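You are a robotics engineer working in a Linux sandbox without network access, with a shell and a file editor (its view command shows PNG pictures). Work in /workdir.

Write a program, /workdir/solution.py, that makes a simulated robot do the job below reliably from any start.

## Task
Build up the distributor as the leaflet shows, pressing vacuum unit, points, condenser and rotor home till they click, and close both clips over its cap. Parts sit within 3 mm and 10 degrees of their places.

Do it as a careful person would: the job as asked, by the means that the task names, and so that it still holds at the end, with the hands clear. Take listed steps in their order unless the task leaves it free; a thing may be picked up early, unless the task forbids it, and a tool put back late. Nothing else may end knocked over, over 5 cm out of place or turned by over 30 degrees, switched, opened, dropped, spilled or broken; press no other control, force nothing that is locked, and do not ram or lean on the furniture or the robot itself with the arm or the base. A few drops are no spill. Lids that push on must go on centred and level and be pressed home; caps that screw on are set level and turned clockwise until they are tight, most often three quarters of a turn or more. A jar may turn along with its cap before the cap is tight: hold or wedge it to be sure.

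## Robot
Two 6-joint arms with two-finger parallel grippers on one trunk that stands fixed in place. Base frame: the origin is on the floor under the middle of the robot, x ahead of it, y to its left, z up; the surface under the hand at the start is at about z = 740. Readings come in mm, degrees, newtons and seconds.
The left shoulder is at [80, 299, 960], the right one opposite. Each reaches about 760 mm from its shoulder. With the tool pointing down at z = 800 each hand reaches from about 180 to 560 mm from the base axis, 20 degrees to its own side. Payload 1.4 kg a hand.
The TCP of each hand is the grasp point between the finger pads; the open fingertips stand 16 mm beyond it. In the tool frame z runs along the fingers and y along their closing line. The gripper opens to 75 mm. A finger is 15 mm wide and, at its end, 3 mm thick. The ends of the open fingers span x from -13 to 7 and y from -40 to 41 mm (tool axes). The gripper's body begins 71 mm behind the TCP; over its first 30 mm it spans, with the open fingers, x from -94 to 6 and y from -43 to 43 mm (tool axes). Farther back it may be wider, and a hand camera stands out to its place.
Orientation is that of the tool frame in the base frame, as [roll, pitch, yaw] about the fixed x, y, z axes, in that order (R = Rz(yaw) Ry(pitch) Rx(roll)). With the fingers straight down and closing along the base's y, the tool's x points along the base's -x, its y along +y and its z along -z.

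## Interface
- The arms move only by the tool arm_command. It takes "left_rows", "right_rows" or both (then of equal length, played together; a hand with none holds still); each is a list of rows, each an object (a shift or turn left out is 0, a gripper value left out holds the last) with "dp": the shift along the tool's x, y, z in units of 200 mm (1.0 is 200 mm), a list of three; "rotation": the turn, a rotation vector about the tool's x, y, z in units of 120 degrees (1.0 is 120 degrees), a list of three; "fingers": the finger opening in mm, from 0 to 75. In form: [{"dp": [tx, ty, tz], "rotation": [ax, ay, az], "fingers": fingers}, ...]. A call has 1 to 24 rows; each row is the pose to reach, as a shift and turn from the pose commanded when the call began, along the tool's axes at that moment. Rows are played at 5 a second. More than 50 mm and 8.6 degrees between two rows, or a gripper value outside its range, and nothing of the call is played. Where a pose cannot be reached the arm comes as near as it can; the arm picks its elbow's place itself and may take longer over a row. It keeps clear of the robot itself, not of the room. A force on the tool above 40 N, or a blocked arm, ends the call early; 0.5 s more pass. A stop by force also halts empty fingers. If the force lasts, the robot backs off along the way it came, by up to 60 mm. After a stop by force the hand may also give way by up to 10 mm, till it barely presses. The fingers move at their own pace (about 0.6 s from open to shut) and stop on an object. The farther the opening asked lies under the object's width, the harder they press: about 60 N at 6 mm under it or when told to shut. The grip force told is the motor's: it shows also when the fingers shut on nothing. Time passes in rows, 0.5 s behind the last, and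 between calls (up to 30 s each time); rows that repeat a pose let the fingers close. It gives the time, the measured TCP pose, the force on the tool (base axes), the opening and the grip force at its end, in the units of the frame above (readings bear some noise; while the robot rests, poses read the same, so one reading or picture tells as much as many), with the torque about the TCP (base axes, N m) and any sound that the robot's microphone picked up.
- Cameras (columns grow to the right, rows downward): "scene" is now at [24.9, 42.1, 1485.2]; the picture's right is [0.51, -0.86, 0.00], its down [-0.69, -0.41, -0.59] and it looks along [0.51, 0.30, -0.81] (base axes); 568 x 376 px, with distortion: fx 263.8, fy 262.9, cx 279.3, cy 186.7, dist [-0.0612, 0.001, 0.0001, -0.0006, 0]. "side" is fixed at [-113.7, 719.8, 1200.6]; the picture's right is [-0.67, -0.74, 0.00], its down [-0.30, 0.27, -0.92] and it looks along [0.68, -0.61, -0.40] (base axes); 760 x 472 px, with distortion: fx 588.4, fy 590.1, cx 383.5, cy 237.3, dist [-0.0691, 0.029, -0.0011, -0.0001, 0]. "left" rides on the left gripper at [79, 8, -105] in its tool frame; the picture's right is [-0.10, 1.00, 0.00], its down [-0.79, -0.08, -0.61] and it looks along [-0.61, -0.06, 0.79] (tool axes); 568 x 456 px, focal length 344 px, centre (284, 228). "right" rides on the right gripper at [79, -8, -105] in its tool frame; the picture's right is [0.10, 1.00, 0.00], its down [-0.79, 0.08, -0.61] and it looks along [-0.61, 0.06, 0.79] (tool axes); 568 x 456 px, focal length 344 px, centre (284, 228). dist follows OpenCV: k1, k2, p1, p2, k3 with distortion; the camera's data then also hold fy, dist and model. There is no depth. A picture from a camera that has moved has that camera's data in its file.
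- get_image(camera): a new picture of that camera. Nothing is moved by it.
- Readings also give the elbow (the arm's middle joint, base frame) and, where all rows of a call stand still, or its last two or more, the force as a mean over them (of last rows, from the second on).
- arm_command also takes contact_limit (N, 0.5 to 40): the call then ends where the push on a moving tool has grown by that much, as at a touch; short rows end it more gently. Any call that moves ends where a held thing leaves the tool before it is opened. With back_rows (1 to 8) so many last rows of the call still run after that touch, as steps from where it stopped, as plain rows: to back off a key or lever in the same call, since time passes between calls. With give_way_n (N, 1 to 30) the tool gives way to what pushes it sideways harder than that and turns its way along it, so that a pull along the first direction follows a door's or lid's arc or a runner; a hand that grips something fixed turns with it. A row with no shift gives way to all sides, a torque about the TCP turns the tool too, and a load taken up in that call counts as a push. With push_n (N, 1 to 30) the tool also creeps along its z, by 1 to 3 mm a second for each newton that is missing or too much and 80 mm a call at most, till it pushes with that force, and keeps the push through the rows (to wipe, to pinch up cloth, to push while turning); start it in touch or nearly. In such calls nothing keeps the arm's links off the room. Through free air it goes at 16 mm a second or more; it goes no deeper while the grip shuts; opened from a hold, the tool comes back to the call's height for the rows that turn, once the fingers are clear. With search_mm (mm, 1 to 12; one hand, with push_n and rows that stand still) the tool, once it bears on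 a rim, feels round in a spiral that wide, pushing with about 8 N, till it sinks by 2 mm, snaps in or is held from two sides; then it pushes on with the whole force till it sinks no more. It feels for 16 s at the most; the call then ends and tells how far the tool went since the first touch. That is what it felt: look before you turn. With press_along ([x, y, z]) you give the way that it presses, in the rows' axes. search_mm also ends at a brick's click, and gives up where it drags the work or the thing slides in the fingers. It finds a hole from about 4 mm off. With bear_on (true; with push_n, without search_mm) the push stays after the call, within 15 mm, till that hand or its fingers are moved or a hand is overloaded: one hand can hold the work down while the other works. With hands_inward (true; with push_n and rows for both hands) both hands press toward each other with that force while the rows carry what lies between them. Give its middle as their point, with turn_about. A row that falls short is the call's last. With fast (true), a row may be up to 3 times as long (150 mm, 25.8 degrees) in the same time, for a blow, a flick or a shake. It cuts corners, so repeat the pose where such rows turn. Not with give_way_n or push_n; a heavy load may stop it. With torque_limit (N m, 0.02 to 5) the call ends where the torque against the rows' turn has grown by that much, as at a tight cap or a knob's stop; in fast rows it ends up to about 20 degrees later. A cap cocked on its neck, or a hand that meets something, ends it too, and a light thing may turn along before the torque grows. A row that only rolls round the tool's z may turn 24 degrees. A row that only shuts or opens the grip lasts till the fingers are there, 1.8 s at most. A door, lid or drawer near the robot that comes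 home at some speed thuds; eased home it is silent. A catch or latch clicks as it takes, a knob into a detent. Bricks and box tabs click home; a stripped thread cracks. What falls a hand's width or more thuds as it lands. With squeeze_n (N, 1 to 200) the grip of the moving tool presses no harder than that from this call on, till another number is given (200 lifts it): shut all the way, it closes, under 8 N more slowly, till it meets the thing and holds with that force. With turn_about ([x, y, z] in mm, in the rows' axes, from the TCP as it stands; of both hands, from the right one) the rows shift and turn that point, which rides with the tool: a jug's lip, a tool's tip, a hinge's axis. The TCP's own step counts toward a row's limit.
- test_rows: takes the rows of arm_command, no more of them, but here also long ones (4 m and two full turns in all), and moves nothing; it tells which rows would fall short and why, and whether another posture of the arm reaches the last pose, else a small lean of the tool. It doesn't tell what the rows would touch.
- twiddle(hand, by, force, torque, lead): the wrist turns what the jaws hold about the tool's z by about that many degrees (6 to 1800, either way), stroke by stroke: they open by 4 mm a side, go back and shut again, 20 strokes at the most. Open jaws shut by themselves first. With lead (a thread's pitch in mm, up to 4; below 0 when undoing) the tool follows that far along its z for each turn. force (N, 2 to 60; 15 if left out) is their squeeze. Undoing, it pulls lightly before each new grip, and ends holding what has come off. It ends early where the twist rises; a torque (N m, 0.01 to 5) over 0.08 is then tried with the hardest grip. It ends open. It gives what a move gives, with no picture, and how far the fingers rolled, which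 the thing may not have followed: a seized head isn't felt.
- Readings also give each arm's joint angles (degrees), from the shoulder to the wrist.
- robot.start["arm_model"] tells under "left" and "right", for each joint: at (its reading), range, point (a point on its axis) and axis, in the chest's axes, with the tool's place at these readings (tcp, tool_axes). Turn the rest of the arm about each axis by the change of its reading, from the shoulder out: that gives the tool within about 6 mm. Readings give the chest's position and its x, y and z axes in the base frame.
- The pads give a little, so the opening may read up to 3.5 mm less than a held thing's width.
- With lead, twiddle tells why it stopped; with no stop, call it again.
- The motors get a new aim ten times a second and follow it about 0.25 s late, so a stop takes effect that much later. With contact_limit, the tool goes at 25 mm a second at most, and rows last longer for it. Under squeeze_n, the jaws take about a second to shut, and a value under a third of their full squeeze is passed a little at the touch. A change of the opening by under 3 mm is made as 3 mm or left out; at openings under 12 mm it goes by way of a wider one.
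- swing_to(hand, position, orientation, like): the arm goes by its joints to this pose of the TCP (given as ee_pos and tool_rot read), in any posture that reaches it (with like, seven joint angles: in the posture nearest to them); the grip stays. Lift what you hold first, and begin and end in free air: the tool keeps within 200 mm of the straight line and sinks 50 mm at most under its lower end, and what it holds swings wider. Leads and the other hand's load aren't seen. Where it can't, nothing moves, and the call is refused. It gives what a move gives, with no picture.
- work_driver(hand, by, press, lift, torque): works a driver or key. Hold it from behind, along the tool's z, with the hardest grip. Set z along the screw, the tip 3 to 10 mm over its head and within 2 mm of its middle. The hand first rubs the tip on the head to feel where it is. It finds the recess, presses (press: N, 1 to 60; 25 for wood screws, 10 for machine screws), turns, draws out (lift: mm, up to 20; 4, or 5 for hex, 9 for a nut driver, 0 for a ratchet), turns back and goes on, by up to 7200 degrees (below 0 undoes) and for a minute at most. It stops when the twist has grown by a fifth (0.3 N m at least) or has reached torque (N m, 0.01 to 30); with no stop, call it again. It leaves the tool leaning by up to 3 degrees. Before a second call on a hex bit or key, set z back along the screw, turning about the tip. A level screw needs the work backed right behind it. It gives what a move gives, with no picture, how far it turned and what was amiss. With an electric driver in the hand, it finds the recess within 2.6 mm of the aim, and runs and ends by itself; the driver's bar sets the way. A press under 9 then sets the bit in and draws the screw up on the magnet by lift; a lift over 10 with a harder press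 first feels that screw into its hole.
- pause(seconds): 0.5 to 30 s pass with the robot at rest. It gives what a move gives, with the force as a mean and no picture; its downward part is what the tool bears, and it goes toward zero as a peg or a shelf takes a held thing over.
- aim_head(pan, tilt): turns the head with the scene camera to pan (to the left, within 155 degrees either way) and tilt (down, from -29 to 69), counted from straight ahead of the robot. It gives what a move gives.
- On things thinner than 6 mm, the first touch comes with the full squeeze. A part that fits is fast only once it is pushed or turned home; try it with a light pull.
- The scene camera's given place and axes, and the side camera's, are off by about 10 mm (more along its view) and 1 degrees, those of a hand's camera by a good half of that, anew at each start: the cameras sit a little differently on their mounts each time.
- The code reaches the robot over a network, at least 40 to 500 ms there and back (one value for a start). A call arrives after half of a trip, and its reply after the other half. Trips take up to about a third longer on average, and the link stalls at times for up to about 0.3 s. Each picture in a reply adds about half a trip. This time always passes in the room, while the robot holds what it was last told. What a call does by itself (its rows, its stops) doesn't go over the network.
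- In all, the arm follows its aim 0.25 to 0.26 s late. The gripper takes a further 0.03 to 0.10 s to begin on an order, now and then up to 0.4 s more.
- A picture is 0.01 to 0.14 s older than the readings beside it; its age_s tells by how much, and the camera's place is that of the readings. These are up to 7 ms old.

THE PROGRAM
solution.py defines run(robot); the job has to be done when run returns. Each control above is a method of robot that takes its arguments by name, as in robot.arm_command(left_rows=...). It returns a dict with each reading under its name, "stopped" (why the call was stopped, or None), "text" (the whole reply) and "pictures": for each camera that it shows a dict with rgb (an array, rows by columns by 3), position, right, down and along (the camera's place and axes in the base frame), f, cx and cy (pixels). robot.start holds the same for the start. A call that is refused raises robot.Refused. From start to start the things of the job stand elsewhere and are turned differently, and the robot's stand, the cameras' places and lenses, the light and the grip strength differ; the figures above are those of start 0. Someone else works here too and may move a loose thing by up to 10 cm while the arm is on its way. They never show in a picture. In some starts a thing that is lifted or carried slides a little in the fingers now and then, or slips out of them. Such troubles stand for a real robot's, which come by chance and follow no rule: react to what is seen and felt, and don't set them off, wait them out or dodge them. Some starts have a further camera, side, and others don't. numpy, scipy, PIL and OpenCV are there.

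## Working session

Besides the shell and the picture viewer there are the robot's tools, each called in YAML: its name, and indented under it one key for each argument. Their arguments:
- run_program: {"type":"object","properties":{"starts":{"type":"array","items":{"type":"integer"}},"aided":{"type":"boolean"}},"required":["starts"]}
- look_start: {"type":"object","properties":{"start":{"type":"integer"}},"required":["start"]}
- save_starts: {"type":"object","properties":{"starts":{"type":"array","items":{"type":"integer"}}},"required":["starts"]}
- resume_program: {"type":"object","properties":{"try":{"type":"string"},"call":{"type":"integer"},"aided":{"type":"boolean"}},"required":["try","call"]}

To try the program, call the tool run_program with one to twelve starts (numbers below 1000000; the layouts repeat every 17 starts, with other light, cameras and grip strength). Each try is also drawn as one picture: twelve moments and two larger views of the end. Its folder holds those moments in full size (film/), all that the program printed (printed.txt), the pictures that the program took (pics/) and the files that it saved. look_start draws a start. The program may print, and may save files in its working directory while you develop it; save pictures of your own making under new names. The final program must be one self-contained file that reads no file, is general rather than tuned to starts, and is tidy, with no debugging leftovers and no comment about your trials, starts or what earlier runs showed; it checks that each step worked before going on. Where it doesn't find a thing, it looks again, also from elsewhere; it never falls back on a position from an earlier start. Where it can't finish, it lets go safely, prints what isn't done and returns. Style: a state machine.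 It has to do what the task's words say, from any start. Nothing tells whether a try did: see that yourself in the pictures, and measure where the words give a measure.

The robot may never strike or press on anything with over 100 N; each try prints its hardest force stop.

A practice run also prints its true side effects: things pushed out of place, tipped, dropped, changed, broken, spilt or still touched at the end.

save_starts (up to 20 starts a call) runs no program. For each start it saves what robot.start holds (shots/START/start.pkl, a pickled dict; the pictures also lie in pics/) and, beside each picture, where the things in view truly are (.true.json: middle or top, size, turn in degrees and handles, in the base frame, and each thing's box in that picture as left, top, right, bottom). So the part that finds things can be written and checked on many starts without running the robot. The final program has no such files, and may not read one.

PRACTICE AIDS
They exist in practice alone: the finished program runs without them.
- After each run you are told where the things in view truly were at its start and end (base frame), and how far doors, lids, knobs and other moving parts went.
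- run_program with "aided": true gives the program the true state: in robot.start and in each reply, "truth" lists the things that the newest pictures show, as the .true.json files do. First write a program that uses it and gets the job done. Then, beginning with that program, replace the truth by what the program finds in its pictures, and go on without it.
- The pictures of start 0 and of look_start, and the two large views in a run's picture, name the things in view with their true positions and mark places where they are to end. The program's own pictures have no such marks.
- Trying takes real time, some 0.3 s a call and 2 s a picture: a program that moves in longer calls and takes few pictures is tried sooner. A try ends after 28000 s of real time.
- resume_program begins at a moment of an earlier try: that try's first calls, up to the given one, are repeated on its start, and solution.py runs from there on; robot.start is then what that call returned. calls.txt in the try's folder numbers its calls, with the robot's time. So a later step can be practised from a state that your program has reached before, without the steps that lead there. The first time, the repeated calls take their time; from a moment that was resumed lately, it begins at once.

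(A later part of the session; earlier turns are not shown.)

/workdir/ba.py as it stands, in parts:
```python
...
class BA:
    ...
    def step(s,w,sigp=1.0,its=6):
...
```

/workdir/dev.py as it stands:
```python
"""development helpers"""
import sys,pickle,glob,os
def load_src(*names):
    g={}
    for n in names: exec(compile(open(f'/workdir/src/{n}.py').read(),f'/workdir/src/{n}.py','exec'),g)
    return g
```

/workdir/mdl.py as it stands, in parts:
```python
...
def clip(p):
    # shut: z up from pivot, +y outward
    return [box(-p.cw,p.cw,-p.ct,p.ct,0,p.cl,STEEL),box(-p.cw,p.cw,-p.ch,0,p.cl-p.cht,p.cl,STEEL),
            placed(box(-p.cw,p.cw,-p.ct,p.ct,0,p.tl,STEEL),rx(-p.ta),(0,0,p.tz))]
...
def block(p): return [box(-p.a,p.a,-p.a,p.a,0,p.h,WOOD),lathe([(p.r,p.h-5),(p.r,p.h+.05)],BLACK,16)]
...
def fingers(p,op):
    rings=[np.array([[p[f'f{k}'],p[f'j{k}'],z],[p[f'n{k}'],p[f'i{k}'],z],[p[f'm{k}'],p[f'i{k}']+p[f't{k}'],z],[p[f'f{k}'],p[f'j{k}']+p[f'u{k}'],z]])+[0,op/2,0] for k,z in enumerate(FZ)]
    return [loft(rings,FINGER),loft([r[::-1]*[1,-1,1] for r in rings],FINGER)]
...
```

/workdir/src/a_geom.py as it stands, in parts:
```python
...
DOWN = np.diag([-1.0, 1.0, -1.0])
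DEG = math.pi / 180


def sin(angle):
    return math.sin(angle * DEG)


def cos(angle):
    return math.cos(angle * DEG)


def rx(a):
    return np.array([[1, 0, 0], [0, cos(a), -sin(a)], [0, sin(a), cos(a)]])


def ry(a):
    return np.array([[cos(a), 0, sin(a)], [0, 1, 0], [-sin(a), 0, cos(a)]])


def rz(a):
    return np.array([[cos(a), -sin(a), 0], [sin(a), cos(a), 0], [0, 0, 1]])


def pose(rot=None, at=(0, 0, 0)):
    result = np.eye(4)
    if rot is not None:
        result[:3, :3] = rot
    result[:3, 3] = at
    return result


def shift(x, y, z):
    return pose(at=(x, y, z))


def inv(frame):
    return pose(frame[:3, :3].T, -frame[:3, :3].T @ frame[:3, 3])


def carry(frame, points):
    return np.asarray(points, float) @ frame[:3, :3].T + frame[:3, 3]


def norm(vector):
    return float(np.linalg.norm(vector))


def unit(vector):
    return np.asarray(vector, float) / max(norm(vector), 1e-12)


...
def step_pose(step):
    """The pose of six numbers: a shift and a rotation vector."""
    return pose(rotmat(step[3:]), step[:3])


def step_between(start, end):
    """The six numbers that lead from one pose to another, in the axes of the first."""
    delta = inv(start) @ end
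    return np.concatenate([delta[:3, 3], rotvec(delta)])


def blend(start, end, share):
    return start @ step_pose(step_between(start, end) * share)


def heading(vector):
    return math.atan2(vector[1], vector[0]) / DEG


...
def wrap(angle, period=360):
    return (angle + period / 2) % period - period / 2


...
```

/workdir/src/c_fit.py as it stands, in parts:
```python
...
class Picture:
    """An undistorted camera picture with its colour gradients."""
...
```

```bash
cd /workdir && cat > src/d_arm.py <<'EOF'
# ----------------------------------------------------------------------------------------------
# The arms: kinematics, and moves that allow for soft joints with friction
# ----------------------------------------------------------------------------------------------

JOINT_LOW = np.array([-148, -88, 22, -88, 2, -118.0])
JOINT_HIGH = np.array([173, 118, 175, 88, 178, 118.0])
STIFFNESS = np.array([80, 80, 80, 10, 10, 10]) * DEG
FRICTION = np.array([0.22, 0.7, 0.3, 0.25, 0.35, 0.3])
FOREARM, FOREARM_ANGLE = math.hypot(245, 60), heading((245, 60))

# An arm's errors: the shift of its foot, its joints' zeros, their sag per metre of lever, and the
# step from the wrist's nominal tool to the fingers.
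ERRORS_MEAN = np.array([0] * 9 + [0, 1.5, 0.3, 4.5, 4.5, 0] + [-1.9, 0, -1.8, 0, 0, 0])
ERRORS_SPREAD = np.array([9, 9, 6] + [1.5, 1.5, 1.5, 2.5, 2, 2] + [0.01, 0.8, 0.8, 2.5, 3, 0.01]
                         + [1, 1, 1.5, 0.2, 0.2, 0.2])


class Setback(Exception):
    """A step did not go as planned."""


def link_frames(side, joints):
    """The frames of the six joints and of the tool."""
    frames = [pose(rz(-side * joints[0]), (60, 300 * side, 960))]
    for link in ((ry(joints[1]), (20, 0, 0)), (ry(joints[2] - 90), (0, 0, 264)), (ry(joints[3] - 90), (245, 0, 60)),
                 (rx(side * (joints[4] - 90)), (0, 0, -74)), (rz(side * joints[5]),), (DOWN, (-44, 0, -166.3))):
        frames.append(frames[-1] @ pose(*link))
    return np.array(frames)


def joint_axes(side, frames):
    return frames[range(6), :3, [2, 1, 1, 1, 0, 2]] * np.array([-side, 1, 1, 1, side, side])[:, None]


def joint_slopes(side, frames, frame):
    """The step that a frame on the hand takes, in its own axes, per degree of each joint."""
    axes = joint_axes(side, frames)
    shifts = np.cross(axes, frame[:3, 3] - frames[:6, :3, 3]) * DEG
    return np.hstack([shifts @ frame[:3, :3], axes @ frame[:3, :3]]).T


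def levers(side, joints):
    """The lever of the hand's weight about each joint, in metres."""
    frames = link_frames(side, joints)
    reach, axes = carry(frames[6], (-34, 0, -100)) - frames[:6, :3, 3], joint_axes(side, frames)
    return (reach[:, 0] * axes[:, 1] - reach[:, 1] * axes[:, 0]) / 1000


def nominal_joints(side, tool):
    """The joint angles for a tool pose, or None where it is out of reach."""
    wrist = carry(tool, (-44, 0, -166.3)) - (60, 300 * side, 960)
    turn = rz(-heading(wrist)) @ tool[:3, :3] @ DOWN
    pitch, roll = heading((turn[2, 2], turn[0, 2])), -math.asin(min(max(turn[1, 2], -1), 1)) / DEG
    out, up = math.hypot(*wrist[:2]) - 20 + 74 * sin(pitch), wrist[2] + 74 * cos(pitch)
    straight = (out ** 2 + up ** 2 - 264 ** 2 - FOREARM ** 2) / (2 * 264 * FOREARM)
    if abs(straight) > 1:
        return None
    bend = math.acos(straight) / DEG
    shoulder = heading((up, out)) - heading((264 + FOREARM * straight, FOREARM * sin(bend)))
    elbow = bend + FOREARM_ANGLE
    return np.array([-side * heading(wrist), shoulder, elbow, wrap(pitch - shoulder - elbow + 180),
                     90 + side * roll, side * heading((turn[1, 1], turn[1, 0]))])


def joint_room(joints):
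    """How many degrees the joint nearest to its limit has left."""
    return -1.0 if joints is None else float(np.minimum(joints - JOINT_LOW, JOINT_HIGH - joints).min())


def nominal_mount(side):
    along = unit([-0.6092, -0.0597 * side, 0.7907])
    down = unit(np.cross(along, [-0.0975 * side, 0.9952, 0]))
    return pose(np.array([np.cross(down, along), down, along]).T, (79.3, 7.7 * side, -104.8))


class Link:
    """The line to the robot: keeps the newest readings and counts the clicks heard."""

    def __init__(self, robot):
        self.robot, self.readings, self.clicks = robot, robot.start, 0

    def call(self, control, **arguments):
        try:
            self.readings = getattr(self.robot, control)(**arguments)
        except self.robot.Refused as refusal:
            raise Setback(f"{control} was refused: {refusal}") from None
        self.clicks += "click" in self.readings["text"]
        return self.readings

    def picture(self, camera):
        return Picture(self.robot.get_image(camera=camera)["pictures"][camera])


class Arm:
    """One arm. Joint angles are those that it reads; poses are the true ones, as far as known."""

    def __init__(self, link, name):
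        self.link, self.name, self.side = link, name, 1 if name == "left" else -1
        self.foot = np.array([60, 300 * self.side, TABLE])
        self.errors = ERRORS_MEAN.copy()
        self.mount = nominal_mount(self.side)
        self.lead = np.array([FRICTION, -FRICTION])
        self.aim, self.aim_known = self.joints, False

    def reading(self, key):
        return self.link.readings[f"{self.name}_{key}"]

    @property
    def joints(self):
        turn = Rotation.from_euler("xyz", self.reading("tool_rot"), degrees=True).as_matrix()
        joints = np.delete(self.reading("joint angles"), 2)
        frames = link_frames(self.side, joints)
        slopes = joint_slopes(self.side, frames, frames[6])
        miss = step_between(frames[6], pose(turn, self.reading("ee_pos")))
        trust = slopes.T * [0.2, 0.2, 0.2, 1, 1, 1]
        return joints + np.linalg.solve(trust @ slopes + np.eye(6), trust @ miss)

    @property
    def opening(self):
        return self.reading("opening")

    @property
    def force(self):
        return np.array(self.link.readings.get(f"{self.name}_mean force", self.reading("wrist_force")))

    @property
    def tool(self):
        return self.tool_at(self.joints)

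    def true_frames(self, joints):
        frames = link_frames(self.side, joints + self.errors[3:9] + self.errors[9:15] * levers(self.side, joints))
        frames[:, :3, 3] += self.errors[:3]
        frames[6] = frames[6] @ step_pose(self.errors[15:])
        return frames

    def tool_at(self, joints):
        return self.true_frames(joints)[6]

    def camera_slopes(self, joints):
        """The camera's pose, and the step that it takes for each of the arm's errors."""
        frames = self.true_frames(joints)
        camera = frames[6] @ self.mount
        slopes = joint_slopes(self.side, frames, camera)
        return camera, np.hstack([np.vstack([camera[:3, :3].T, np.zeros((3, 3))]), slopes,
                                  slopes * levers(self.side, joints), adjoint(inv(self.mount))])

    def joints_for(self, tool):
        """The joint angles that truly put the tool there, or None."""
        bare = shift(*-self.errors[:3]) @ tool @ inv(step_pose(self.errors[15:]))
        joints = nominal_joints(self.side, bare)
        if joints is None:
            return None
        joints -= self.errors[3:9]
        return joints - self.errors[9:15] * levers(self.side, joints)

    def reach(self, tool):
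        joints = self.joints_for(tool)
        if joint_room(joints) < 0:
            raise Setback(f"the {self.name} arm cannot reach a pose")
        return joints

    def strain(self, force, point):
        """How far the joints must be aimed beyond their places to press with a force at a point."""
        slopes = joint_slopes(self.side, self.true_frames(self.joints), pose(at=point))
        return slopes[:3].T @ force / (1000 * DEG * STIFFNESS)

    def play(self, aims, fingers=None, **options):
        """Aims the joints at these angles in turn, five a second."""
        steps, last = [], self.aim
        for aim in aims:
            aim = np.clip(aim, JOINT_LOW - [0, 0, 4, 0, 0, 0], JOINT_HIGH)
            way = step_between(link_frames(self.side, last)[6], link_frames(self.side, aim)[6])
            count = math.ceil(max(norm(way[:3]) / 44, norm(way[3:]) / 8, 0.5))
            steps += list(np.linspace(last, aim, count + 1)[1:])
            last = aim
        for first in range(0, len(steps), 24):
            start = link_frames(self.side, self.aim)[6]
            ways = [step_between(start, link_frames(self.side, aim)[6]) for aim in steps[first:first + 24]]
            rows = [{"dp": (way[:3] / 200).tolist(), "rotation": (way[3:] / 120).tolist()} for way in ways]
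            if fingers is not None:
                rows[0]["fingers"] = float(fingers)
            reply = self.link.call("arm_command", **{f"{self.name}_rows": rows}, **options)
            self.aim = steps[first + len(rows) - 1]
            if reply["stopped"]:
                self.aim = self.joints + self.strain(-self.force, self.tool[:3, 3])
                self.aim_known = False
                raise Setback(f"the {self.name} arm was stopped: {reply['stopped']}")

    def swing(self, joints):
        """Goes to these joint angles through free air, which also makes the aim known."""
        tool = link_frames(self.side, joints)[6]
        angles = Rotation.from_matrix(tool[:3, :3]).as_euler("xyz", degrees=True)
        reply = self.link.call("swing_to", hand=self.name, position=tool[:3, 3].tolist(),
                               orientation=angles.tolist(), like=np.insert(joints, 2, 0).tolist())
        self.aim_known = not reply["stopped"]
        self.aim = joints if self.aim_known else self.joints

    def set_fingers(self, opening, **options):
        self.play([self.aim] * 4, fingers=min(max(opening, 0), 75), **options)

    def line(self, goal, pace):
        """Joint angles along a straight line to a tool pose, at so many millimetres a row."""
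        start = self.tool
        way = step_between(start, goal)
        count = math.ceil(max(norm(way[:3]), 3 * norm(way[3:]), 0.01) / pace)
        return [self.reach(blend(start, goal, k / count)) for k in range(1, count + 1)]

    def follow(self, path, strain=0.0, learn=True):
        """Goes along joint angles, aiming each joint ahead by as much as friction holds it back."""
        start = self.joints
        lead, aims, place = np.clip(self.aim - start - strain, self.lead[1], self.lead[0]), [], start
        for index, joints in enumerate(path):
            ahead = path[min(index + 3, len(path) - 1)] - place
            lead = np.where(ahead > 0.06, self.lead[0], np.where(ahead < -0.06, self.lead[1], lead))
            if not aims:
                rows = math.ceil(np.abs(start + lead + strain - self.aim).max() / 0.4)
                aims += list(np.linspace(self.aim, start + lead + strain, min(rows, 6) + 1)[1:])
            aims.append(joints + lead + strain)
            place = joints
        self.play(aims)
        if learn:
            lag = np.clip(self.aim - self.joints, -1.8, 1.8)
            for row, moved in enumerate((lead == self.lead[0], lead == self.lead[1])):
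                moved &= np.abs(path[-1] - start) > 0.1
                self.lead[row, moved] += 0.4 * (lag - self.lead[row])[moved]

    def glide(self, goal, pace=1.5, learn=True):
        self.follow(self.line(goal, pace), learn=learn)

    def trim(self, goal, frame, leeway):
        """Brings a frame on the hand nearer to where it would be with the tool at the goal.

        The leeway weighs the six numbers of that frame's step. The light wrist joints do what they
        can, since the heavy ones move by jerks."""
        joints, tool = self.joints, self.tool
        slopes = joint_slopes(self.side, self.true_frames(joints), tool @ frame) / np.array(leeway)[:, None]
        miss = step_between(tool @ frame, goal @ frame) / leeway
        ease = np.array([0.1, 0.06, 0.1, 0.8, 0.8, 0.8])
        for _ in range(3):
            way = np.linalg.solve(slopes.T @ slopes + np.diag(0.25 / ease ** 2), slopes.T @ miss)
            ease[np.abs(way) < [0.1, 0.12, 0.12, 0.05, 0.05, 0.1]] = 1e-4
        rows = math.ceil(np.abs(way).max() / 0.15)
        self.follow(list(np.linspace(joints, joints + way, rows + 1)[1:]))
EOF
cat >> src/a_geom.py <<'EOF'
EOF
python3 - <<'EOF'
s=open('/workdir/src/a_geom.py').read()
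s=s.replace('''def blend(start''','''def adjoint(frame):
    """Turns a step in the axes of a frame into the same step in the axes that the frame is given in."""
    rot = frame[:3, :3]
    return np.block([[rot, np.cross(frame[:3, 3], rot.T).T * DEG], [np.zeros((3, 3)), rot]])


def blend(start''').replace('DEG = math.pi / 180\n','DEG = math.pi / 180\nTABLE = 740.0\n')
open('/workdir/src/a_geom.py','w').write(s)
EOF
cat > exp/e7.py <<'EOF'
def run(robot):
    np.set_printoptions(precision=2,suppress=True,linewidth=170); rng=np.random.default_rng(1)
    link=Link(robot); a=Arm(link,'left'); f=open('out.txt','w')
    for xy,yaw in(((470,200),-20),((380,230),70)):
        T0=pose(rz(yaw)@DOWN,(*xy,870)); a.swing(a.reach(shift(0,0,50)@T0)); E=[]
        for k in range(6):
            T=T0@step_pose(rng.normal(0,1,6)*[3,3,1,.5,.5,.5]); e=[]; err=lambda G:e.append(a.tool[:3,3]-G[:3,3])
            a.glide(shift(0,0,25)@T,5); a.glide(shift(0,0,10)@T); err(shift(0,0,10)@T)
            T=T@shift(*rng.normal(0,1,2),0); a.glide(shift(0,0,4)@T,1); err(shift(0,0,4)@T)
            T=T@shift(*rng.normal(0,.5,2),0)
            for i in range(2): a.trim(shift(0,0,4)@T,shift(0,0,20),[.1,.1,.8,.5,.5,.5]); err(shift(0,0,4)@T)
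            a.glide(T,.7); err(T); E.append(e); print(np.ravel(e),a.lead.ravel(),file=f)
        print(np.sqrt(np.mean(np.square(E),0)).ravel(),a.lead.ravel())
EOF
cat src/a_geom.py src/c_fit.py src/d_arm.py exp/e7.py > solution.py; python3 - <<'EOF'
import sys; sys.path.insert(0,'/workdir')
from dev import *
globals().update(load_src('a_geom','c_fit','d_arm'))
d=pickle.load(open('/workdir/shots/0/start.pkl','rb'))
class R: start=d
a=Arm(Link(R),'right'); print(a.joints,d['right_joint angles']); a.errors=ERRORS_MEAN+ERRORS_SPREAD*np.random.randn(21)
q=a.joints; print(a.joints_for(a.tool)-q); C,S=a.camera_slopes(q); e=a.errors.copy(); N=[]
for dd in np.eye(21): a.errors=e+.001*dd; N.append(step_between(C,a.camera_slopes(q)[0])/.001)
print(np.abs(np.array(N).T-S).max(0).round(3)); t=time.time(); [a.joints_for(C@inv(a.mount)) for _ in range(1000)]; print(time.time()-t)
EOF
```

```text
[48.18146184 25.71733757 70.18217949 84.40563188 90.07994142 47.89289899] [48.2, 25.7, 0.0, 70.2, 84.4, 90.1, 47.9]
[ 7.10542736e-15 -1.62726798e-03  4.23299593e-04  4.56343282e-03
  3.63933419e-05  1.46817854e-07]
[0.    0.    0.    0.    0.    0.    0.    0.    0.    0.    0.26  0.176
 0.005 0.005 0.    0.005 0.004 0.002 0.006 0.004 0.003]
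0.0834498405456543
```

```bash
cd /workdir && ls && cat src/a_geom.py && cat src/c_fit.py
```

```text
ba.py
ba0.pkl
ba1.pkl
crops.py
dev.py
exp
fing.pkl
house.pkl
house2.pkl
kfit.py
kin0.py
mdl.py
mont.py
parts0.pkl
parts1.pkl
pics
plot.py
runs
sfm.py
shots
solution.py
src
start0
t1.py
t10.py
t11.py
t12.py
t2.py
t3.py
t4.py
t5.py
t6.py
t7.py
t8.py
t9.py
tab.py
v
import itertools
import math
import time

import cv2
import numpy as np
from scipy.spatial.transform import Rotation

# ----------------------------------------------------------------------------------------------
# Poses: 4 x 4 matrices, millimetres and degrees
# ----------------------------------------------------------------------------------------------

UP = np.array([0.0, 0.0, 1.0])
DOWN = np.diag([-1.0, 1.0, -1.0])
DEG = math.pi / 180
TABLE = 740.0


def sin(angle):
    return math.sin(angle * DEG)


def cos(angle):
    return math.cos(angle * DEG)


def rx(a):
    return np.array([[1, 0, 0], [0, cos(a), -sin(a)], [0, sin(a), cos(a)]])


def ry(a):
    return np.array([[cos(a), 0, sin(a)], [0, 1, 0], [-sin(a), 0, cos(a)]])


def rz(a):
    return np.array([[cos(a), -sin(a), 0], [sin(a), cos(a), 0], [0, 0, 1]])


def pose(rot=None, at=(0, 0, 0)):
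    result = np.eye(4)
    if rot is not None:
        result[:3, :3] = rot
    result[:3, 3] = at
    return result


def shift(x, y, z):
    return pose(at=(x, y, z))


def inv(frame):
    return pose(frame[:3, :3].T, -frame[:3, :3].T @ frame[:3, 3])


def carry(frame, points):
    return np.asarray(points, float) @ frame[:3, :3].T + frame[:3, 3]


def norm(vector):
    return float(np.linalg.norm(vector))


def unit(vector):
    return np.asarray(vector, float) / max(norm(vector), 1e-12)


def rotvec(rot):
    return cv2.Rodrigues(np.ascontiguousarray(rot[:3, :3]))[0].ravel() / DEG


def rotmat(vector):
    return cv2.Rodrigues(np.asarray(vector, float) * DEG)[0]


def step_pose(step):
    """The pose of six numbers: a shift and a rotation vector."""
    return pose(rotmat(step[3:]), step[:3])


def step_between(start, end):
    """The six numbers that lead from one pose to another, in the axes of the first."""
    delta = inv(start) @ end
    return np.concatenate([delta[:3, 3], rotvec(delta)])


def adjoint(frame):
    """Turns a step in the axes of a frame into the same step in the axes that the frame is given in."""
    rot = frame[:3, :3]
    return np.block([[rot, np.cross(frame[:3, 3], rot.T).T * DEG], [np.zeros((3, 3)), rot]])


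def blend(start, end, share):
    return start @ step_pose(step_between(start, end) * share)


def heading(vector):
    return math.atan2(vector[1], vector[0]) / DEG


def angle_between(a, b):
    return math.acos(np.clip(unit(a) @ unit(b), -1, 1)) / DEG


def wrap(angle, period=360):
    return (angle + period / 2) % period - period / 2


# ----------------------------------------------------------------------------------------------
# Meshes
# ----------------------------------------------------------------------------------------------


class Mesh:
    """Triangles with a material each, and the edges that they share."""

    def __init__(self, *solids):
        starts = np.cumsum([0] + [len(s[0]) for s in solids])
        self.points = np.vstack([s[0] for s in solids])
        faces = np.vstack([s[1] + start for s, start in zip(solids, starts)])
        material = np.concatenate([s[2] for s in solids])
        corners = self.points[faces]
        normals = np.cross(corners[:, 1] - corners[:, 0], corners[:, 2] - corners[:, 0])
        area = np.linalg.norm(normals, axis=1) / 2
        real = area > 1e-6
        self.faces, self.material, self.area = faces[real], material[real], area[real]
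        self.normals = normals[real] / (2 * self.area[:, None])
        sharing = {}
        for index, face in enumerate(self.faces.tolist()):
            for a, b in zip(face, face[1:] + face[:1]):
                sharing.setdefault((min(a, b), max(a, b)), []).append(index)
        table = np.array([[*edge, *both] for edge, both in sharing.items() if len(both) == 2])
        bend = np.sum(self.normals[table[:, 2]] * self.normals[table[:, 3]], axis=1)
        sharp = (bend < cos(28)) | (self.material[table[:, 2]] != self.material[table[:, 3]])
        useful = sharp | (bend < 0.99999)
        self.edges, self.edge_faces, self.sharp = table[useful, :2], table[useful, 2:], sharp[useful]
        self.low, self.high = self.points.min(axis=0), self.points.max(axis=0)
        self.middle = (self.low + self.high) / 2
        self.radius = float(np.linalg.norm(self.points - self.middle, axis=1).max())


def loft(rings, material, caps=True):
    """A skin over rings of points, each counter-clockwise as seen from the next."""
    count = len(rings[0])
    materials = material if isinstance(material, list) else [material] * (len(rings) - 1)
    here = np.arange(count)
    beside = (here + 1) % count
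    faces, kinds = [], []
    for level, kind in enumerate(materials):
        a, b = here + level * count, beside + level * count
        faces += [np.stack([a, b, b + count], 1), np.stack([a, b + count, a + count], 1)]
        kinds += [kind] * (2 * count)
    if caps:
        fan = np.stack([np.zeros(count - 2, int), here[1:-1], here[2:]], 1)
        faces += [fan[:, ::-1], fan + (len(rings) - 1) * count]
        kinds += [materials[0]] * (count - 2) + [materials[-1]] * (count - 2)
    return np.vstack(rings).astype(float), np.vstack(faces), np.array(kinds)


def lathe(profile, material, sides=20, caps=True):
    """A solid of revolution about z from (radius, height) pairs."""
    turn = np.arange(sides) * 2 * math.pi / sides
    return loft([np.stack([r * np.cos(turn), r * np.sin(turn), np.full(sides, z)], 1)
                 for r, z in profile], material, caps)


def rectangle(x0, x1, y0, y1, z):
    return np.array([[x0, y0, z], [x1, y0, z], [x1, y1, z], [x0, y1, z]], float)


def box(x0, x1, y0, y1, z0, z1, material):
    return loft([rectangle(x0, x1, y0, y1, z0), rectangle(x0, x1, y0, y1, z1)], material)


def placed(solid, rot=None, at=(0, 0, 0)):
    return carry(pose(rot, at), solid[0]), solid[1], solid[2]


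def flatted(solid, low=-np.inf, high=np.inf):
    """The solid with flats cut at two values of x."""
    points = solid[0].copy()
    points[:, 0] = np.clip(points[:, 0], low, high)
    return points, solid[1], solid[2]


def both_ways(*solids):
    """The solids and their copies after half a turn about z."""
    return [placed(solid, rz(turn)) for turn in (0, 180) for solid in solids]
# ----------------------------------------------------------------------------------------------
# Fitting meshes to pictures
# ----------------------------------------------------------------------------------------------


class Picture:
    """An undistorted camera picture with its colour gradients."""

    def __init__(self, data):
        rgb = np.asarray(data["rgb"], np.uint8)
        self.focal, self.centre = float(data["f"]), np.array([data["cx"], data["cy"]], float) - 0.5
        self.size = np.array(rgb.shape[1::-1])
        if "dist" in data:
            lens = [[self.focal, 0, self.centre[0]], [0, data["fy"], self.centre[1]], [0, 0, 1]]
            ideal = [lens[0], [0, self.focal, self.centre[1]], lens[2]]
            rgb = cv2.undistort(rgb, np.array(lens), np.asarray(data["dist"], float), None, np.array(ideal))
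        axes = np.array([data["right"], data["down"], data["along"]]).T
        self.frame = pose(Rotation.from_matrix(axes).as_matrix(), data["position"])
        self.rgb = cv2.GaussianBlur(rgb.astype(np.float32), (0, 0), 0.6)
        self.dx = cv2.Scharr(self.rgb, cv2.CV_32F, 1, 0, scale=1 / 32)
        self.dy = cv2.Scharr(self.rgb, cv2.CV_32F, 0, 1, scale=1 / 32)

    def project(self, points):
        """Pixels of points in the camera's axes."""
        return points[..., :2] / np.maximum(points[..., 2:], 1.0) * self.focal + self.centre

    def rays(self, pixels):
        flat = (np.asarray(pixels, float) - self.centre) / self.focal
        return np.concatenate([flat, np.ones_like(flat[..., :1])], axis=-1)

    def holds(self, pixels, border=3):
        return np.all((pixels >= border) & (pixels <= self.size - 1 - border), axis=-1)

    def edge_strength(self, pixels, normals):
        """How clearly an edge runs through the pixels (n x m x 2) across the normals (n x 2)."""
        dx, dy = sample(self.dx, pixels), sample(self.dy, pixels)
        nx, ny = normals[:, 0, None, None], normals[:, 1, None, None]
        across = np.sqrt(np.mean((dx * nx + dy * ny) ** 2, axis=2))
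        along = np.sqrt(np.mean((dx * ny - dy * nx) ** 2, axis=2))
        level = sample(self.rgb, pixels).mean(axis=2)
        return np.maximum(across - along, 0) / (0.035 * level + 2.5)


def sample(image, pixels):
    pixels = np.asarray(pixels, np.float32)
    return cv2.remap(image, pixels[..., 0], pixels[..., 1], cv2.INTER_LINEAR, borderMode=cv2.BORDER_REPLICATE)


class Scenery:
    """The triangles that face a camera, ready to be hit by its rays."""

    def __init__(self, picture, bodies):
        corners, normals, owner, material = [], [], [], []
        for index, (mesh, frame) in enumerate(bodies):
            triangles = carry(frame, mesh.points)[mesh.faces]
            turned = mesh.normals @ frame[:3, :3].T
            keep = (np.sum(turned * triangles[:, 0], axis=1) < -1e-3) & (triangles[:, :, 2].min(axis=1) > 5)
            corners.append(triangles[keep])
            normals.append(turned[keep])
            material.append(mesh.material[keep])
            owner.append(np.full(keep.sum(), index))
        corners, normals = np.vstack(corners), np.vstack(normals)
        self.picture = picture
        self.normals = np.vstack([normals, np.zeros(3)])
        self.owner, self.material = np.concatenate(owner + [[-1]]), np.concatenate(material + [[-1]])
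        pixels = picture.project(corners)
        self.low, self.high = pixels.min(axis=1), pixels.max(axis=1)
        self.walls = np.cross(np.roll(corners, -1, axis=1), corners)
        self.nearness = normals / np.sum(normals * corners[:, 0], axis=1, keepdims=True)

    def hit(self, pixels):
        """The nearest triangle at each pixel (-1 for none) and its depth."""
        face, depth = np.full(len(pixels), -1), np.full(len(pixels), 1e5)
        rays = self.picture.rays(pixels)
        tiles = np.floor(pixels / 48).astype(int) @ [1, 1000]
        for tile in np.unique(tiles):
            these = np.nonzero(tiles == tile)[0]
            near = np.nonzero(np.all((self.high >= pixels[these].min(axis=0))
                                     & (self.low <= pixels[these].max(axis=0)), axis=1))[0]
            if len(near):
                ray = rays[these]
                inside = (ray @ self.walls[near, 0].T >= 0) & (ray @ self.walls[near, 1].T >= 0)
                nearness = (ray @ self.nearness[near].T) * (inside & (ray @ self.walls[near, 2].T >= 0))
                best = nearness.max(axis=1)
                face[these] = np.where(best > 0, near[nearness.argmax(axis=1)], -1)
                depth[these] = 1 / np.maximum(best, 1e-5)
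        return face, depth


class Outline:
    """Points on the edges of a mesh that a picture ought to show."""

    def __init__(self, picture, mesh, frame, others=(), spacing=3.0):
        points = carry(frame, mesh.points)
        facing = np.sum(mesh.normals @ frame[:3, :3].T * points[mesh.faces[:, 0]], axis=1) < 0
        fronts = facing[mesh.edge_faces].sum(axis=1)
        edges = mesh.edges[(fronts == 1) | (mesh.sharp & (fronts == 2))]
        edges = edges[points[edges, 2].min(axis=1) > 20]
        span = picture.project(points[edges[:, 1]]) - picture.project(points[edges[:, 0]])
        length = np.linalg.norm(span, axis=1) + 1e-9
        count = np.clip(np.ceil(length / spacing), 1, 200).astype(int)
        which = np.repeat(np.arange(len(edges)), count)
        share = ((np.arange(len(which)) - (np.cumsum(count) - count)[which] + 0.5) / count[which])[:, None]
        local = mesh.points[edges[which, 0]] * (1 - share) + mesh.points[edges[which, 1]] * share
        seen = carry(frame, local)
        pixels = picture.project(seen)
        normals = (span[:, ::-1] * [1, -1] / length[:, None])[which]
        scenery = Scenery(picture, [(mesh, frame), *others])
        face, depth = scenery.hit(np.vstack([pixels, pixels + 0.4 * normals, pixels - 0.4 * normals]))
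        (_, one, two), (middle, first, second) = face.reshape(3, -1), depth.reshape(3, -1)
        differ = ((scenery.material[one] != scenery.material[two]) | (np.abs(first - second) > 4)
                  | (np.sum(scenery.normals[one] * scenery.normals[two], axis=1) < cos(25)))
        own = (scenery.owner[one] == 0) | (scenery.owner[two] == 0)
        keep = differ & own & (middle > seen[:, 2] - 0.3) & picture.holds(pixels)
        self.local, self.pixels, self.normals = local[keep], pixels[keep], normals[keep]
        self.length = (length / count)[which][keep]
        self.sides = np.stack([scenery.material[one], scenery.material[two]], 1)[keep]
        self.source = (edges[which][keep], share[keep])


def pixel_slopes(picture, frame, local, normals):
    """How far edge points move across their edges for each of the six numbers of a step."""
    seen = carry(frame, local)
    across = np.column_stack([normals, -np.sum(normals * seen[:, :2], axis=1) / seen[:, 2]])
    across = (across * picture.focal / seen[:, 2:]) @ frame[:3, :3]
    return np.hstack([across, np.cross(local, across) * DEG])


def edge_peaks(picture, outline, reach):
    """The places and clearness of the edges that lie across each outline point."""
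    offsets = np.arange(-reach - 0.5, reach + 0.75, 0.5)
    strength = picture.edge_strength(outline.pixels[:, None] + offsets[None, :, None] * outline.normals[:, None],
                                     outline.normals)
    strength = cv2.GaussianBlur(strength, (3, 1), 0)
    before, here, after = strength[:, :-2], strength[:, 1:-1], strength[:, 2:]
    peak = (here > before) & (here >= after)
    places = offsets[1:-1] + 0.25 * (after - before) / np.maximum(2 * here - before - after, 1e-6) * peak
    return places, peak * here ** 2 / (here ** 2 + 0.6)


def match_edges(places, clearness, moved, width):
    """Each point's distance to its likeliest edge and the trust in that edge."""
    odds = clearness * np.exp(-0.5 * ((places - moved[:, None]) / width) ** 2)
    total = odds.sum(axis=1) + 1e-9
    return (odds * places).sum(axis=1) / total - moved, total / (total + 0.35)
```

```bash
cd /workdir && cat src/d_arm.py && cat exp/e7.py
```

```text
# ----------------------------------------------------------------------------------------------
# The arms: kinematics, and moves that allow for soft joints with friction
# ----------------------------------------------------------------------------------------------

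JOINT_LOW = np.array([-148, -88, 22, -88, 2, -118.0])
JOINT_HIGH = np.array([173, 118, 175, 88, 178, 118.0])
STIFFNESS = np.array([80, 80, 80, 10, 10, 10]) * DEG
FRICTION = np.array([0.22, 0.7, 0.3, 0.25, 0.35, 0.3])
FOREARM, FOREARM_ANGLE = math.hypot(245, 60), heading((245, 60))

# An arm's errors: the shift of its foot, its joints' zeros, their sag per metre of lever, and the
# step from the wrist's nominal tool to the fingers.
ERRORS_MEAN = np.array([0] * 9 + [0, 1.5, 0.3, 4.5, 4.5, 0] + [-1.9, 0, -1.8, 0, 0, 0])
ERRORS_SPREAD = np.array([9, 9, 6] + [1.5, 1.5, 1.5, 2.5, 2, 2] + [0.01, 0.8, 0.8, 2.5, 3, 0.01]
                         + [1, 1, 1.5, 0.2, 0.2, 0.2])


class Setback(Exception):
    """A step did not go as planned."""


def link_frames(side, joints):
    """The frames of the six joints and of the tool."""
    frames = [pose(rz(-side * joints[0]), (60, 300 * side, 960))]
    for link in ((ry(joints[1]), (20, 0, 0)), (ry(joints[2] - 90), (0, 0, 264)), (ry(joints[3] - 90), (245, 0, 60)),
                 (rx(side * (joints[4] - 90)), (0, 0, -74)), (rz(side * joints[5]),), (DOWN, (-44, 0, -166.3))):
        frames.append(frames[-1] @ pose(*link))
    return np.array(frames)


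def joint_axes(side, frames):
    return frames[range(6), :3, [2, 1, 1, 1, 0, 2]] * np.array([-side, 1, 1, 1, side, side])[:, None]


def joint_slopes(side, frames, frame):
    """The step that a frame on the hand takes, in its own axes, per degree of each joint."""
    axes = joint_axes(side, frames)
    shifts = np.cross(axes, frame[:3, 3] - frames[:6, :3, 3]) * DEG
    return np.hstack([shifts @ frame[:3, :3], axes @ frame[:3, :3]]).T


def levers(side, joints):
    """The lever of the hand's weight about each joint, in metres."""
    frames = link_frames(side, joints)
    reach, axes = carry(frames[6], (-34, 0, -100)) - frames[:6, :3, 3], joint_axes(side, frames)
    return (reach[:, 0] * axes[:, 1] - reach[:, 1] * axes[:, 0]) / 1000


def nominal_joints(side, tool):
    """The joint angles for a tool pose, or None where it is out of reach."""
    wrist = carry(tool, (-44, 0, -166.3)) - (60, 300 * side, 960)
    turn = rz(-heading(wrist)) @ tool[:3, :3] @ DOWN
    pitch, roll = heading((turn[2, 2], turn[0, 2])), -math.asin(min(max(turn[1, 2], -1), 1)) / DEG
    out, up = math.hypot(*wrist[:2]) - 20 + 74 * sin(pitch), wrist[2] + 74 * cos(pitch)
    straight = (out ** 2 + up ** 2 - 264 ** 2 - FOREARM ** 2) / (2 * 264 * FOREARM)
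    if abs(straight) > 1:
        return None
    bend = math.acos(straight) / DEG
    shoulder = heading((up, out)) - heading((264 + FOREARM * straight, FOREARM * sin(bend)))
    elbow = bend + FOREARM_ANGLE
    return np.array([-side * heading(wrist), shoulder, elbow, wrap(pitch - shoulder - elbow + 180),
                     90 + side * roll, side * heading((turn[1, 1], turn[1, 0]))])


def joint_room(joints):
    """How many degrees the joint nearest to its limit has left."""
    return -1.0 if joints is None else float(np.minimum(joints - JOINT_LOW, JOINT_HIGH - joints).min())


def nominal_mount(side):
    along = unit([-0.6092, -0.0597 * side, 0.7907])
    down = unit(np.cross(along, [-0.0975 * side, 0.9952, 0]))
    return pose(np.array([np.cross(down, along), down, along]).T, (79.3, 7.7 * side, -104.8))


class Link:
    """The line to the robot: keeps the newest readings and counts the clicks heard."""

    def __init__(self, robot):
        self.robot, self.readings, self.clicks = robot, robot.start, 0

    def call(self, control, **arguments):
        try:
            self.readings = getattr(self.robot, control)(**arguments)
        except self.robot.Refused as refusal:
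            raise Setback(f"{control} was refused: {refusal}") from None
        self.clicks += "click" in self.readings["text"]
        return self.readings

    def picture(self, camera):
        return Picture(self.robot.get_image(camera=camera)["pictures"][camera])


class Arm:
    """One arm. Joint angles are those that it reads; poses are the true ones, as far as known."""

    def __init__(self, link, name):
        self.link, self.name, self.side = link, name, 1 if name == "left" else -1
        self.foot = np.array([60, 300 * self.side, TABLE])
        self.errors = ERRORS_MEAN.copy()
        self.mount = nominal_mount(self.side)
        self.lead = np.array([FRICTION, -FRICTION])
        self.aim, self.aim_known = self.joints, False

    def reading(self, key):
        return self.link.readings[f"{self.name}_{key}"]

    @property
    def joints(self):
        turn = Rotation.from_euler("xyz", self.reading("tool_rot"), degrees=True).as_matrix()
        joints = np.delete(self.reading("joint angles"), 2)
        frames = link_frames(self.side, joints)
        slopes = joint_slopes(self.side, frames, frames[6])
        miss = step_between(frames[6], pose(turn, self.reading("ee_pos")))
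        trust = slopes.T * [0.2, 0.2, 0.2, 1, 1, 1]
        return joints + np.linalg.solve(trust @ slopes + np.eye(6), trust @ miss)

    @property
    def opening(self):
        return self.reading("opening")

    @property
    def force(self):
        return np.array(self.link.readings.get(f"{self.name}_mean force", self.reading("wrist_force")))

    @property
    def tool(self):
        return self.tool_at(self.joints)

    def true_frames(self, joints):
        frames = link_frames(self.side, joints + self.errors[3:9] + self.errors[9:15] * levers(self.side, joints))
        frames[:, :3, 3] += self.errors[:3]
        frames[6] = frames[6] @ step_pose(self.errors[15:])
        return frames

    def tool_at(self, joints):
        return self.true_frames(joints)[6]

    def camera_slopes(self, joints):
        """The camera's pose, and the step that it takes for each of the arm's errors."""
        frames = self.true_frames(joints)
        camera = frames[6] @ self.mount
        slopes = joint_slopes(self.side, frames, camera)
        return camera, np.hstack([np.vstack([camera[:3, :3].T, np.zeros((3, 3))]), slopes,
                                  slopes * levers(self.side, joints), adjoint(inv(self.mount))])

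    def joints_for(self, tool):
        """The joint angles that truly put the tool there, or None."""
        bare = shift(*-self.errors[:3]) @ tool @ inv(step_pose(self.errors[15:]))
        joints = nominal_joints(self.side, bare)
        if joints is None:
            return None
        joints -= self.errors[3:9]
        return joints - self.errors[9:15] * levers(self.side, joints)

    def reach(self, tool):
        joints = self.joints_for(tool)
        if joint_room(joints) < 0:
            raise Setback(f"the {self.name} arm cannot reach a pose")
        return joints

    def strain(self, force, point):
        """How far the joints must be aimed beyond their places to press with a force at a point."""
        slopes = joint_slopes(self.side, self.true_frames(self.joints), pose(at=point))
        return slopes[:3].T @ force / (1000 * DEG * STIFFNESS)

    def play(self, aims, fingers=None, **options):
        """Aims the joints at these angles in turn, five a second."""
        steps, last = [], self.aim
        for aim in aims:
            aim = np.clip(aim, JOINT_LOW - [0, 0, 4, 0, 0, 0], JOINT_HIGH)
            way = step_between(link_frames(self.side, last)[6], link_frames(self.side, aim)[6])
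            count = math.ceil(max(norm(way[:3]) / 44, norm(way[3:]) / 8, 0.5))
            steps += list(np.linspace(last, aim, count + 1)[1:])
            last = aim
        for first in range(0, len(steps), 24):
            start = link_frames(self.side, self.aim)[6]
            ways = [step_between(start, link_frames(self.side, aim)[6]) for aim in steps[first:first + 24]]
            rows = [{"dp": (way[:3] / 200).tolist(), "rotation": (way[3:] / 120).tolist()} for way in ways]
            if fingers is not None:
                rows[0]["fingers"] = float(fingers)
            reply = self.link.call("arm_command", **{f"{self.name}_rows": rows}, **options)
            self.aim = steps[first + len(rows) - 1]
            if reply["stopped"]:
                self.aim = self.joints + self.strain(-self.force, self.tool[:3, 3])
                self.aim_known = False
                raise Setback(f"the {self.name} arm was stopped: {reply['stopped']}")

    def swing(self, joints):
        """Goes to these joint angles through free air, which also makes the aim known."""
        tool = link_frames(self.side, joints)[6]
        angles = Rotation.from_matrix(tool[:3, :3]).as_euler("xyz", degrees=True)
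        reply = self.link.call("swing_to", hand=self.name, position=tool[:3, 3].tolist(),
                               orientation=angles.tolist(), like=np.insert(joints, 2, 0).tolist())
        self.aim_known = not reply["stopped"]
        self.aim = joints if self.aim_known else self.joints

    def set_fingers(self, opening, **options):
        self.play([self.aim] * 4, fingers=min(max(opening, 0), 75), **options)

    def line(self, goal, pace):
        """Joint angles along a straight line to a tool pose, at so many millimetres a row."""
        start = self.tool
        way = step_between(start, goal)
        count = math.ceil(max(norm(way[:3]), 3 * norm(way[3:]), 0.01) / pace)
        return [self.reach(blend(start, goal, k / count)) for k in range(1, count + 1)]

    def follow(self, path, strain=0.0, learn=True):
        """Goes along joint angles, aiming each joint ahead by as much as friction holds it back."""
        start = self.joints
        lead, aims, place = np.clip(self.aim - start - strain, self.lead[1], self.lead[0]), [], start
        for index, joints in enumerate(path):
            ahead = path[min(index + 3, len(path) - 1)] - place
            lead = np.where(ahead > 0.06, self.lead[0], np.where(ahead < -0.06, self.lead[1], lead))
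            if not aims:
                rows = math.ceil(np.abs(start + lead + strain - self.aim).max() / 0.4)
                aims += list(np.linspace(self.aim, start + lead + strain, min(rows, 6) + 1)[1:])
            aims.append(joints + lead + strain)
            place = joints
        self.play(aims)
        if learn:
            lag = np.clip(self.aim - self.joints, -1.8, 1.8)
            for row, moved in enumerate((lead == self.lead[0], lead == self.lead[1])):
                moved &= np.abs(path[-1] - start) > 0.1
                self.lead[row, moved] += 0.4 * (lag - self.lead[row])[moved]

    def glide(self, goal, pace=1.5, learn=True):
        self.follow(self.line(goal, pace), learn=learn)

    def trim(self, goal, frame, leeway):
        """Brings a frame on the hand nearer to where it would be with the tool at the goal.

        The leeway weighs the six numbers of that frame's step. The light wrist joints do what they
        can, since the heavy ones move by jerks."""
        joints, tool = self.joints, self.tool
        slopes = joint_slopes(self.side, self.true_frames(joints), tool @ frame) / np.array(leeway)[:, None]
        miss = step_between(tool @ frame, goal @ frame) / leeway
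        ease = np.array([0.1, 0.06, 0.1, 0.8, 0.8, 0.8])
        for _ in range(3):
            way = np.linalg.solve(slopes.T @ slopes + np.diag(0.25 / ease ** 2), slopes.T @ miss)
            ease[np.abs(way) < [0.1, 0.12, 0.12, 0.05, 0.05, 0.1]] = 1e-4
        rows = math.ceil(np.abs(way).max() / 0.15)
        self.follow(list(np.linspace(joints, joints + way, rows + 1)[1:]))
def run(robot):
    np.set_printoptions(precision=2,suppress=True,linewidth=170); rng=np.random.default_rng(1)
    link=Link(robot); a=Arm(link,'left'); f=open('out.txt','w')
    for xy,yaw in(((470,200),-20),((380,230),70)):
        T0=pose(rz(yaw)@DOWN,(*xy,870)); a.swing(a.reach(shift(0,0,50)@T0)); E=[]
        for k in range(6):
            T=T0@step_pose(rng.normal(0,1,6)*[3,3,1,.5,.5,.5]); e=[]; err=lambda G:e.append(a.tool[:3,3]-G[:3,3])
            a.glide(shift(0,0,25)@T,5); a.glide(shift(0,0,10)@T); err(shift(0,0,10)@T)
            T=T@shift(*rng.normal(0,1,2),0); a.glide(shift(0,0,4)@T,1); err(shift(0,0,4)@T)
            T=T@shift(*rng.normal(0,.5,2),0)
            for i in range(2): a.trim(shift(0,0,4)@T,shift(0,0,20),[.1,.1,.8,.5,.5,.5]); err(shift(0,0,4)@T)
            a.glide(T,.7); err(T); E.append(e); print(np.ravel(e),a.lead.ravel(),file=f)
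        print(np.sqrt(np.mean(np.square(E),0)).ravel(),a.lead.ravel())
```

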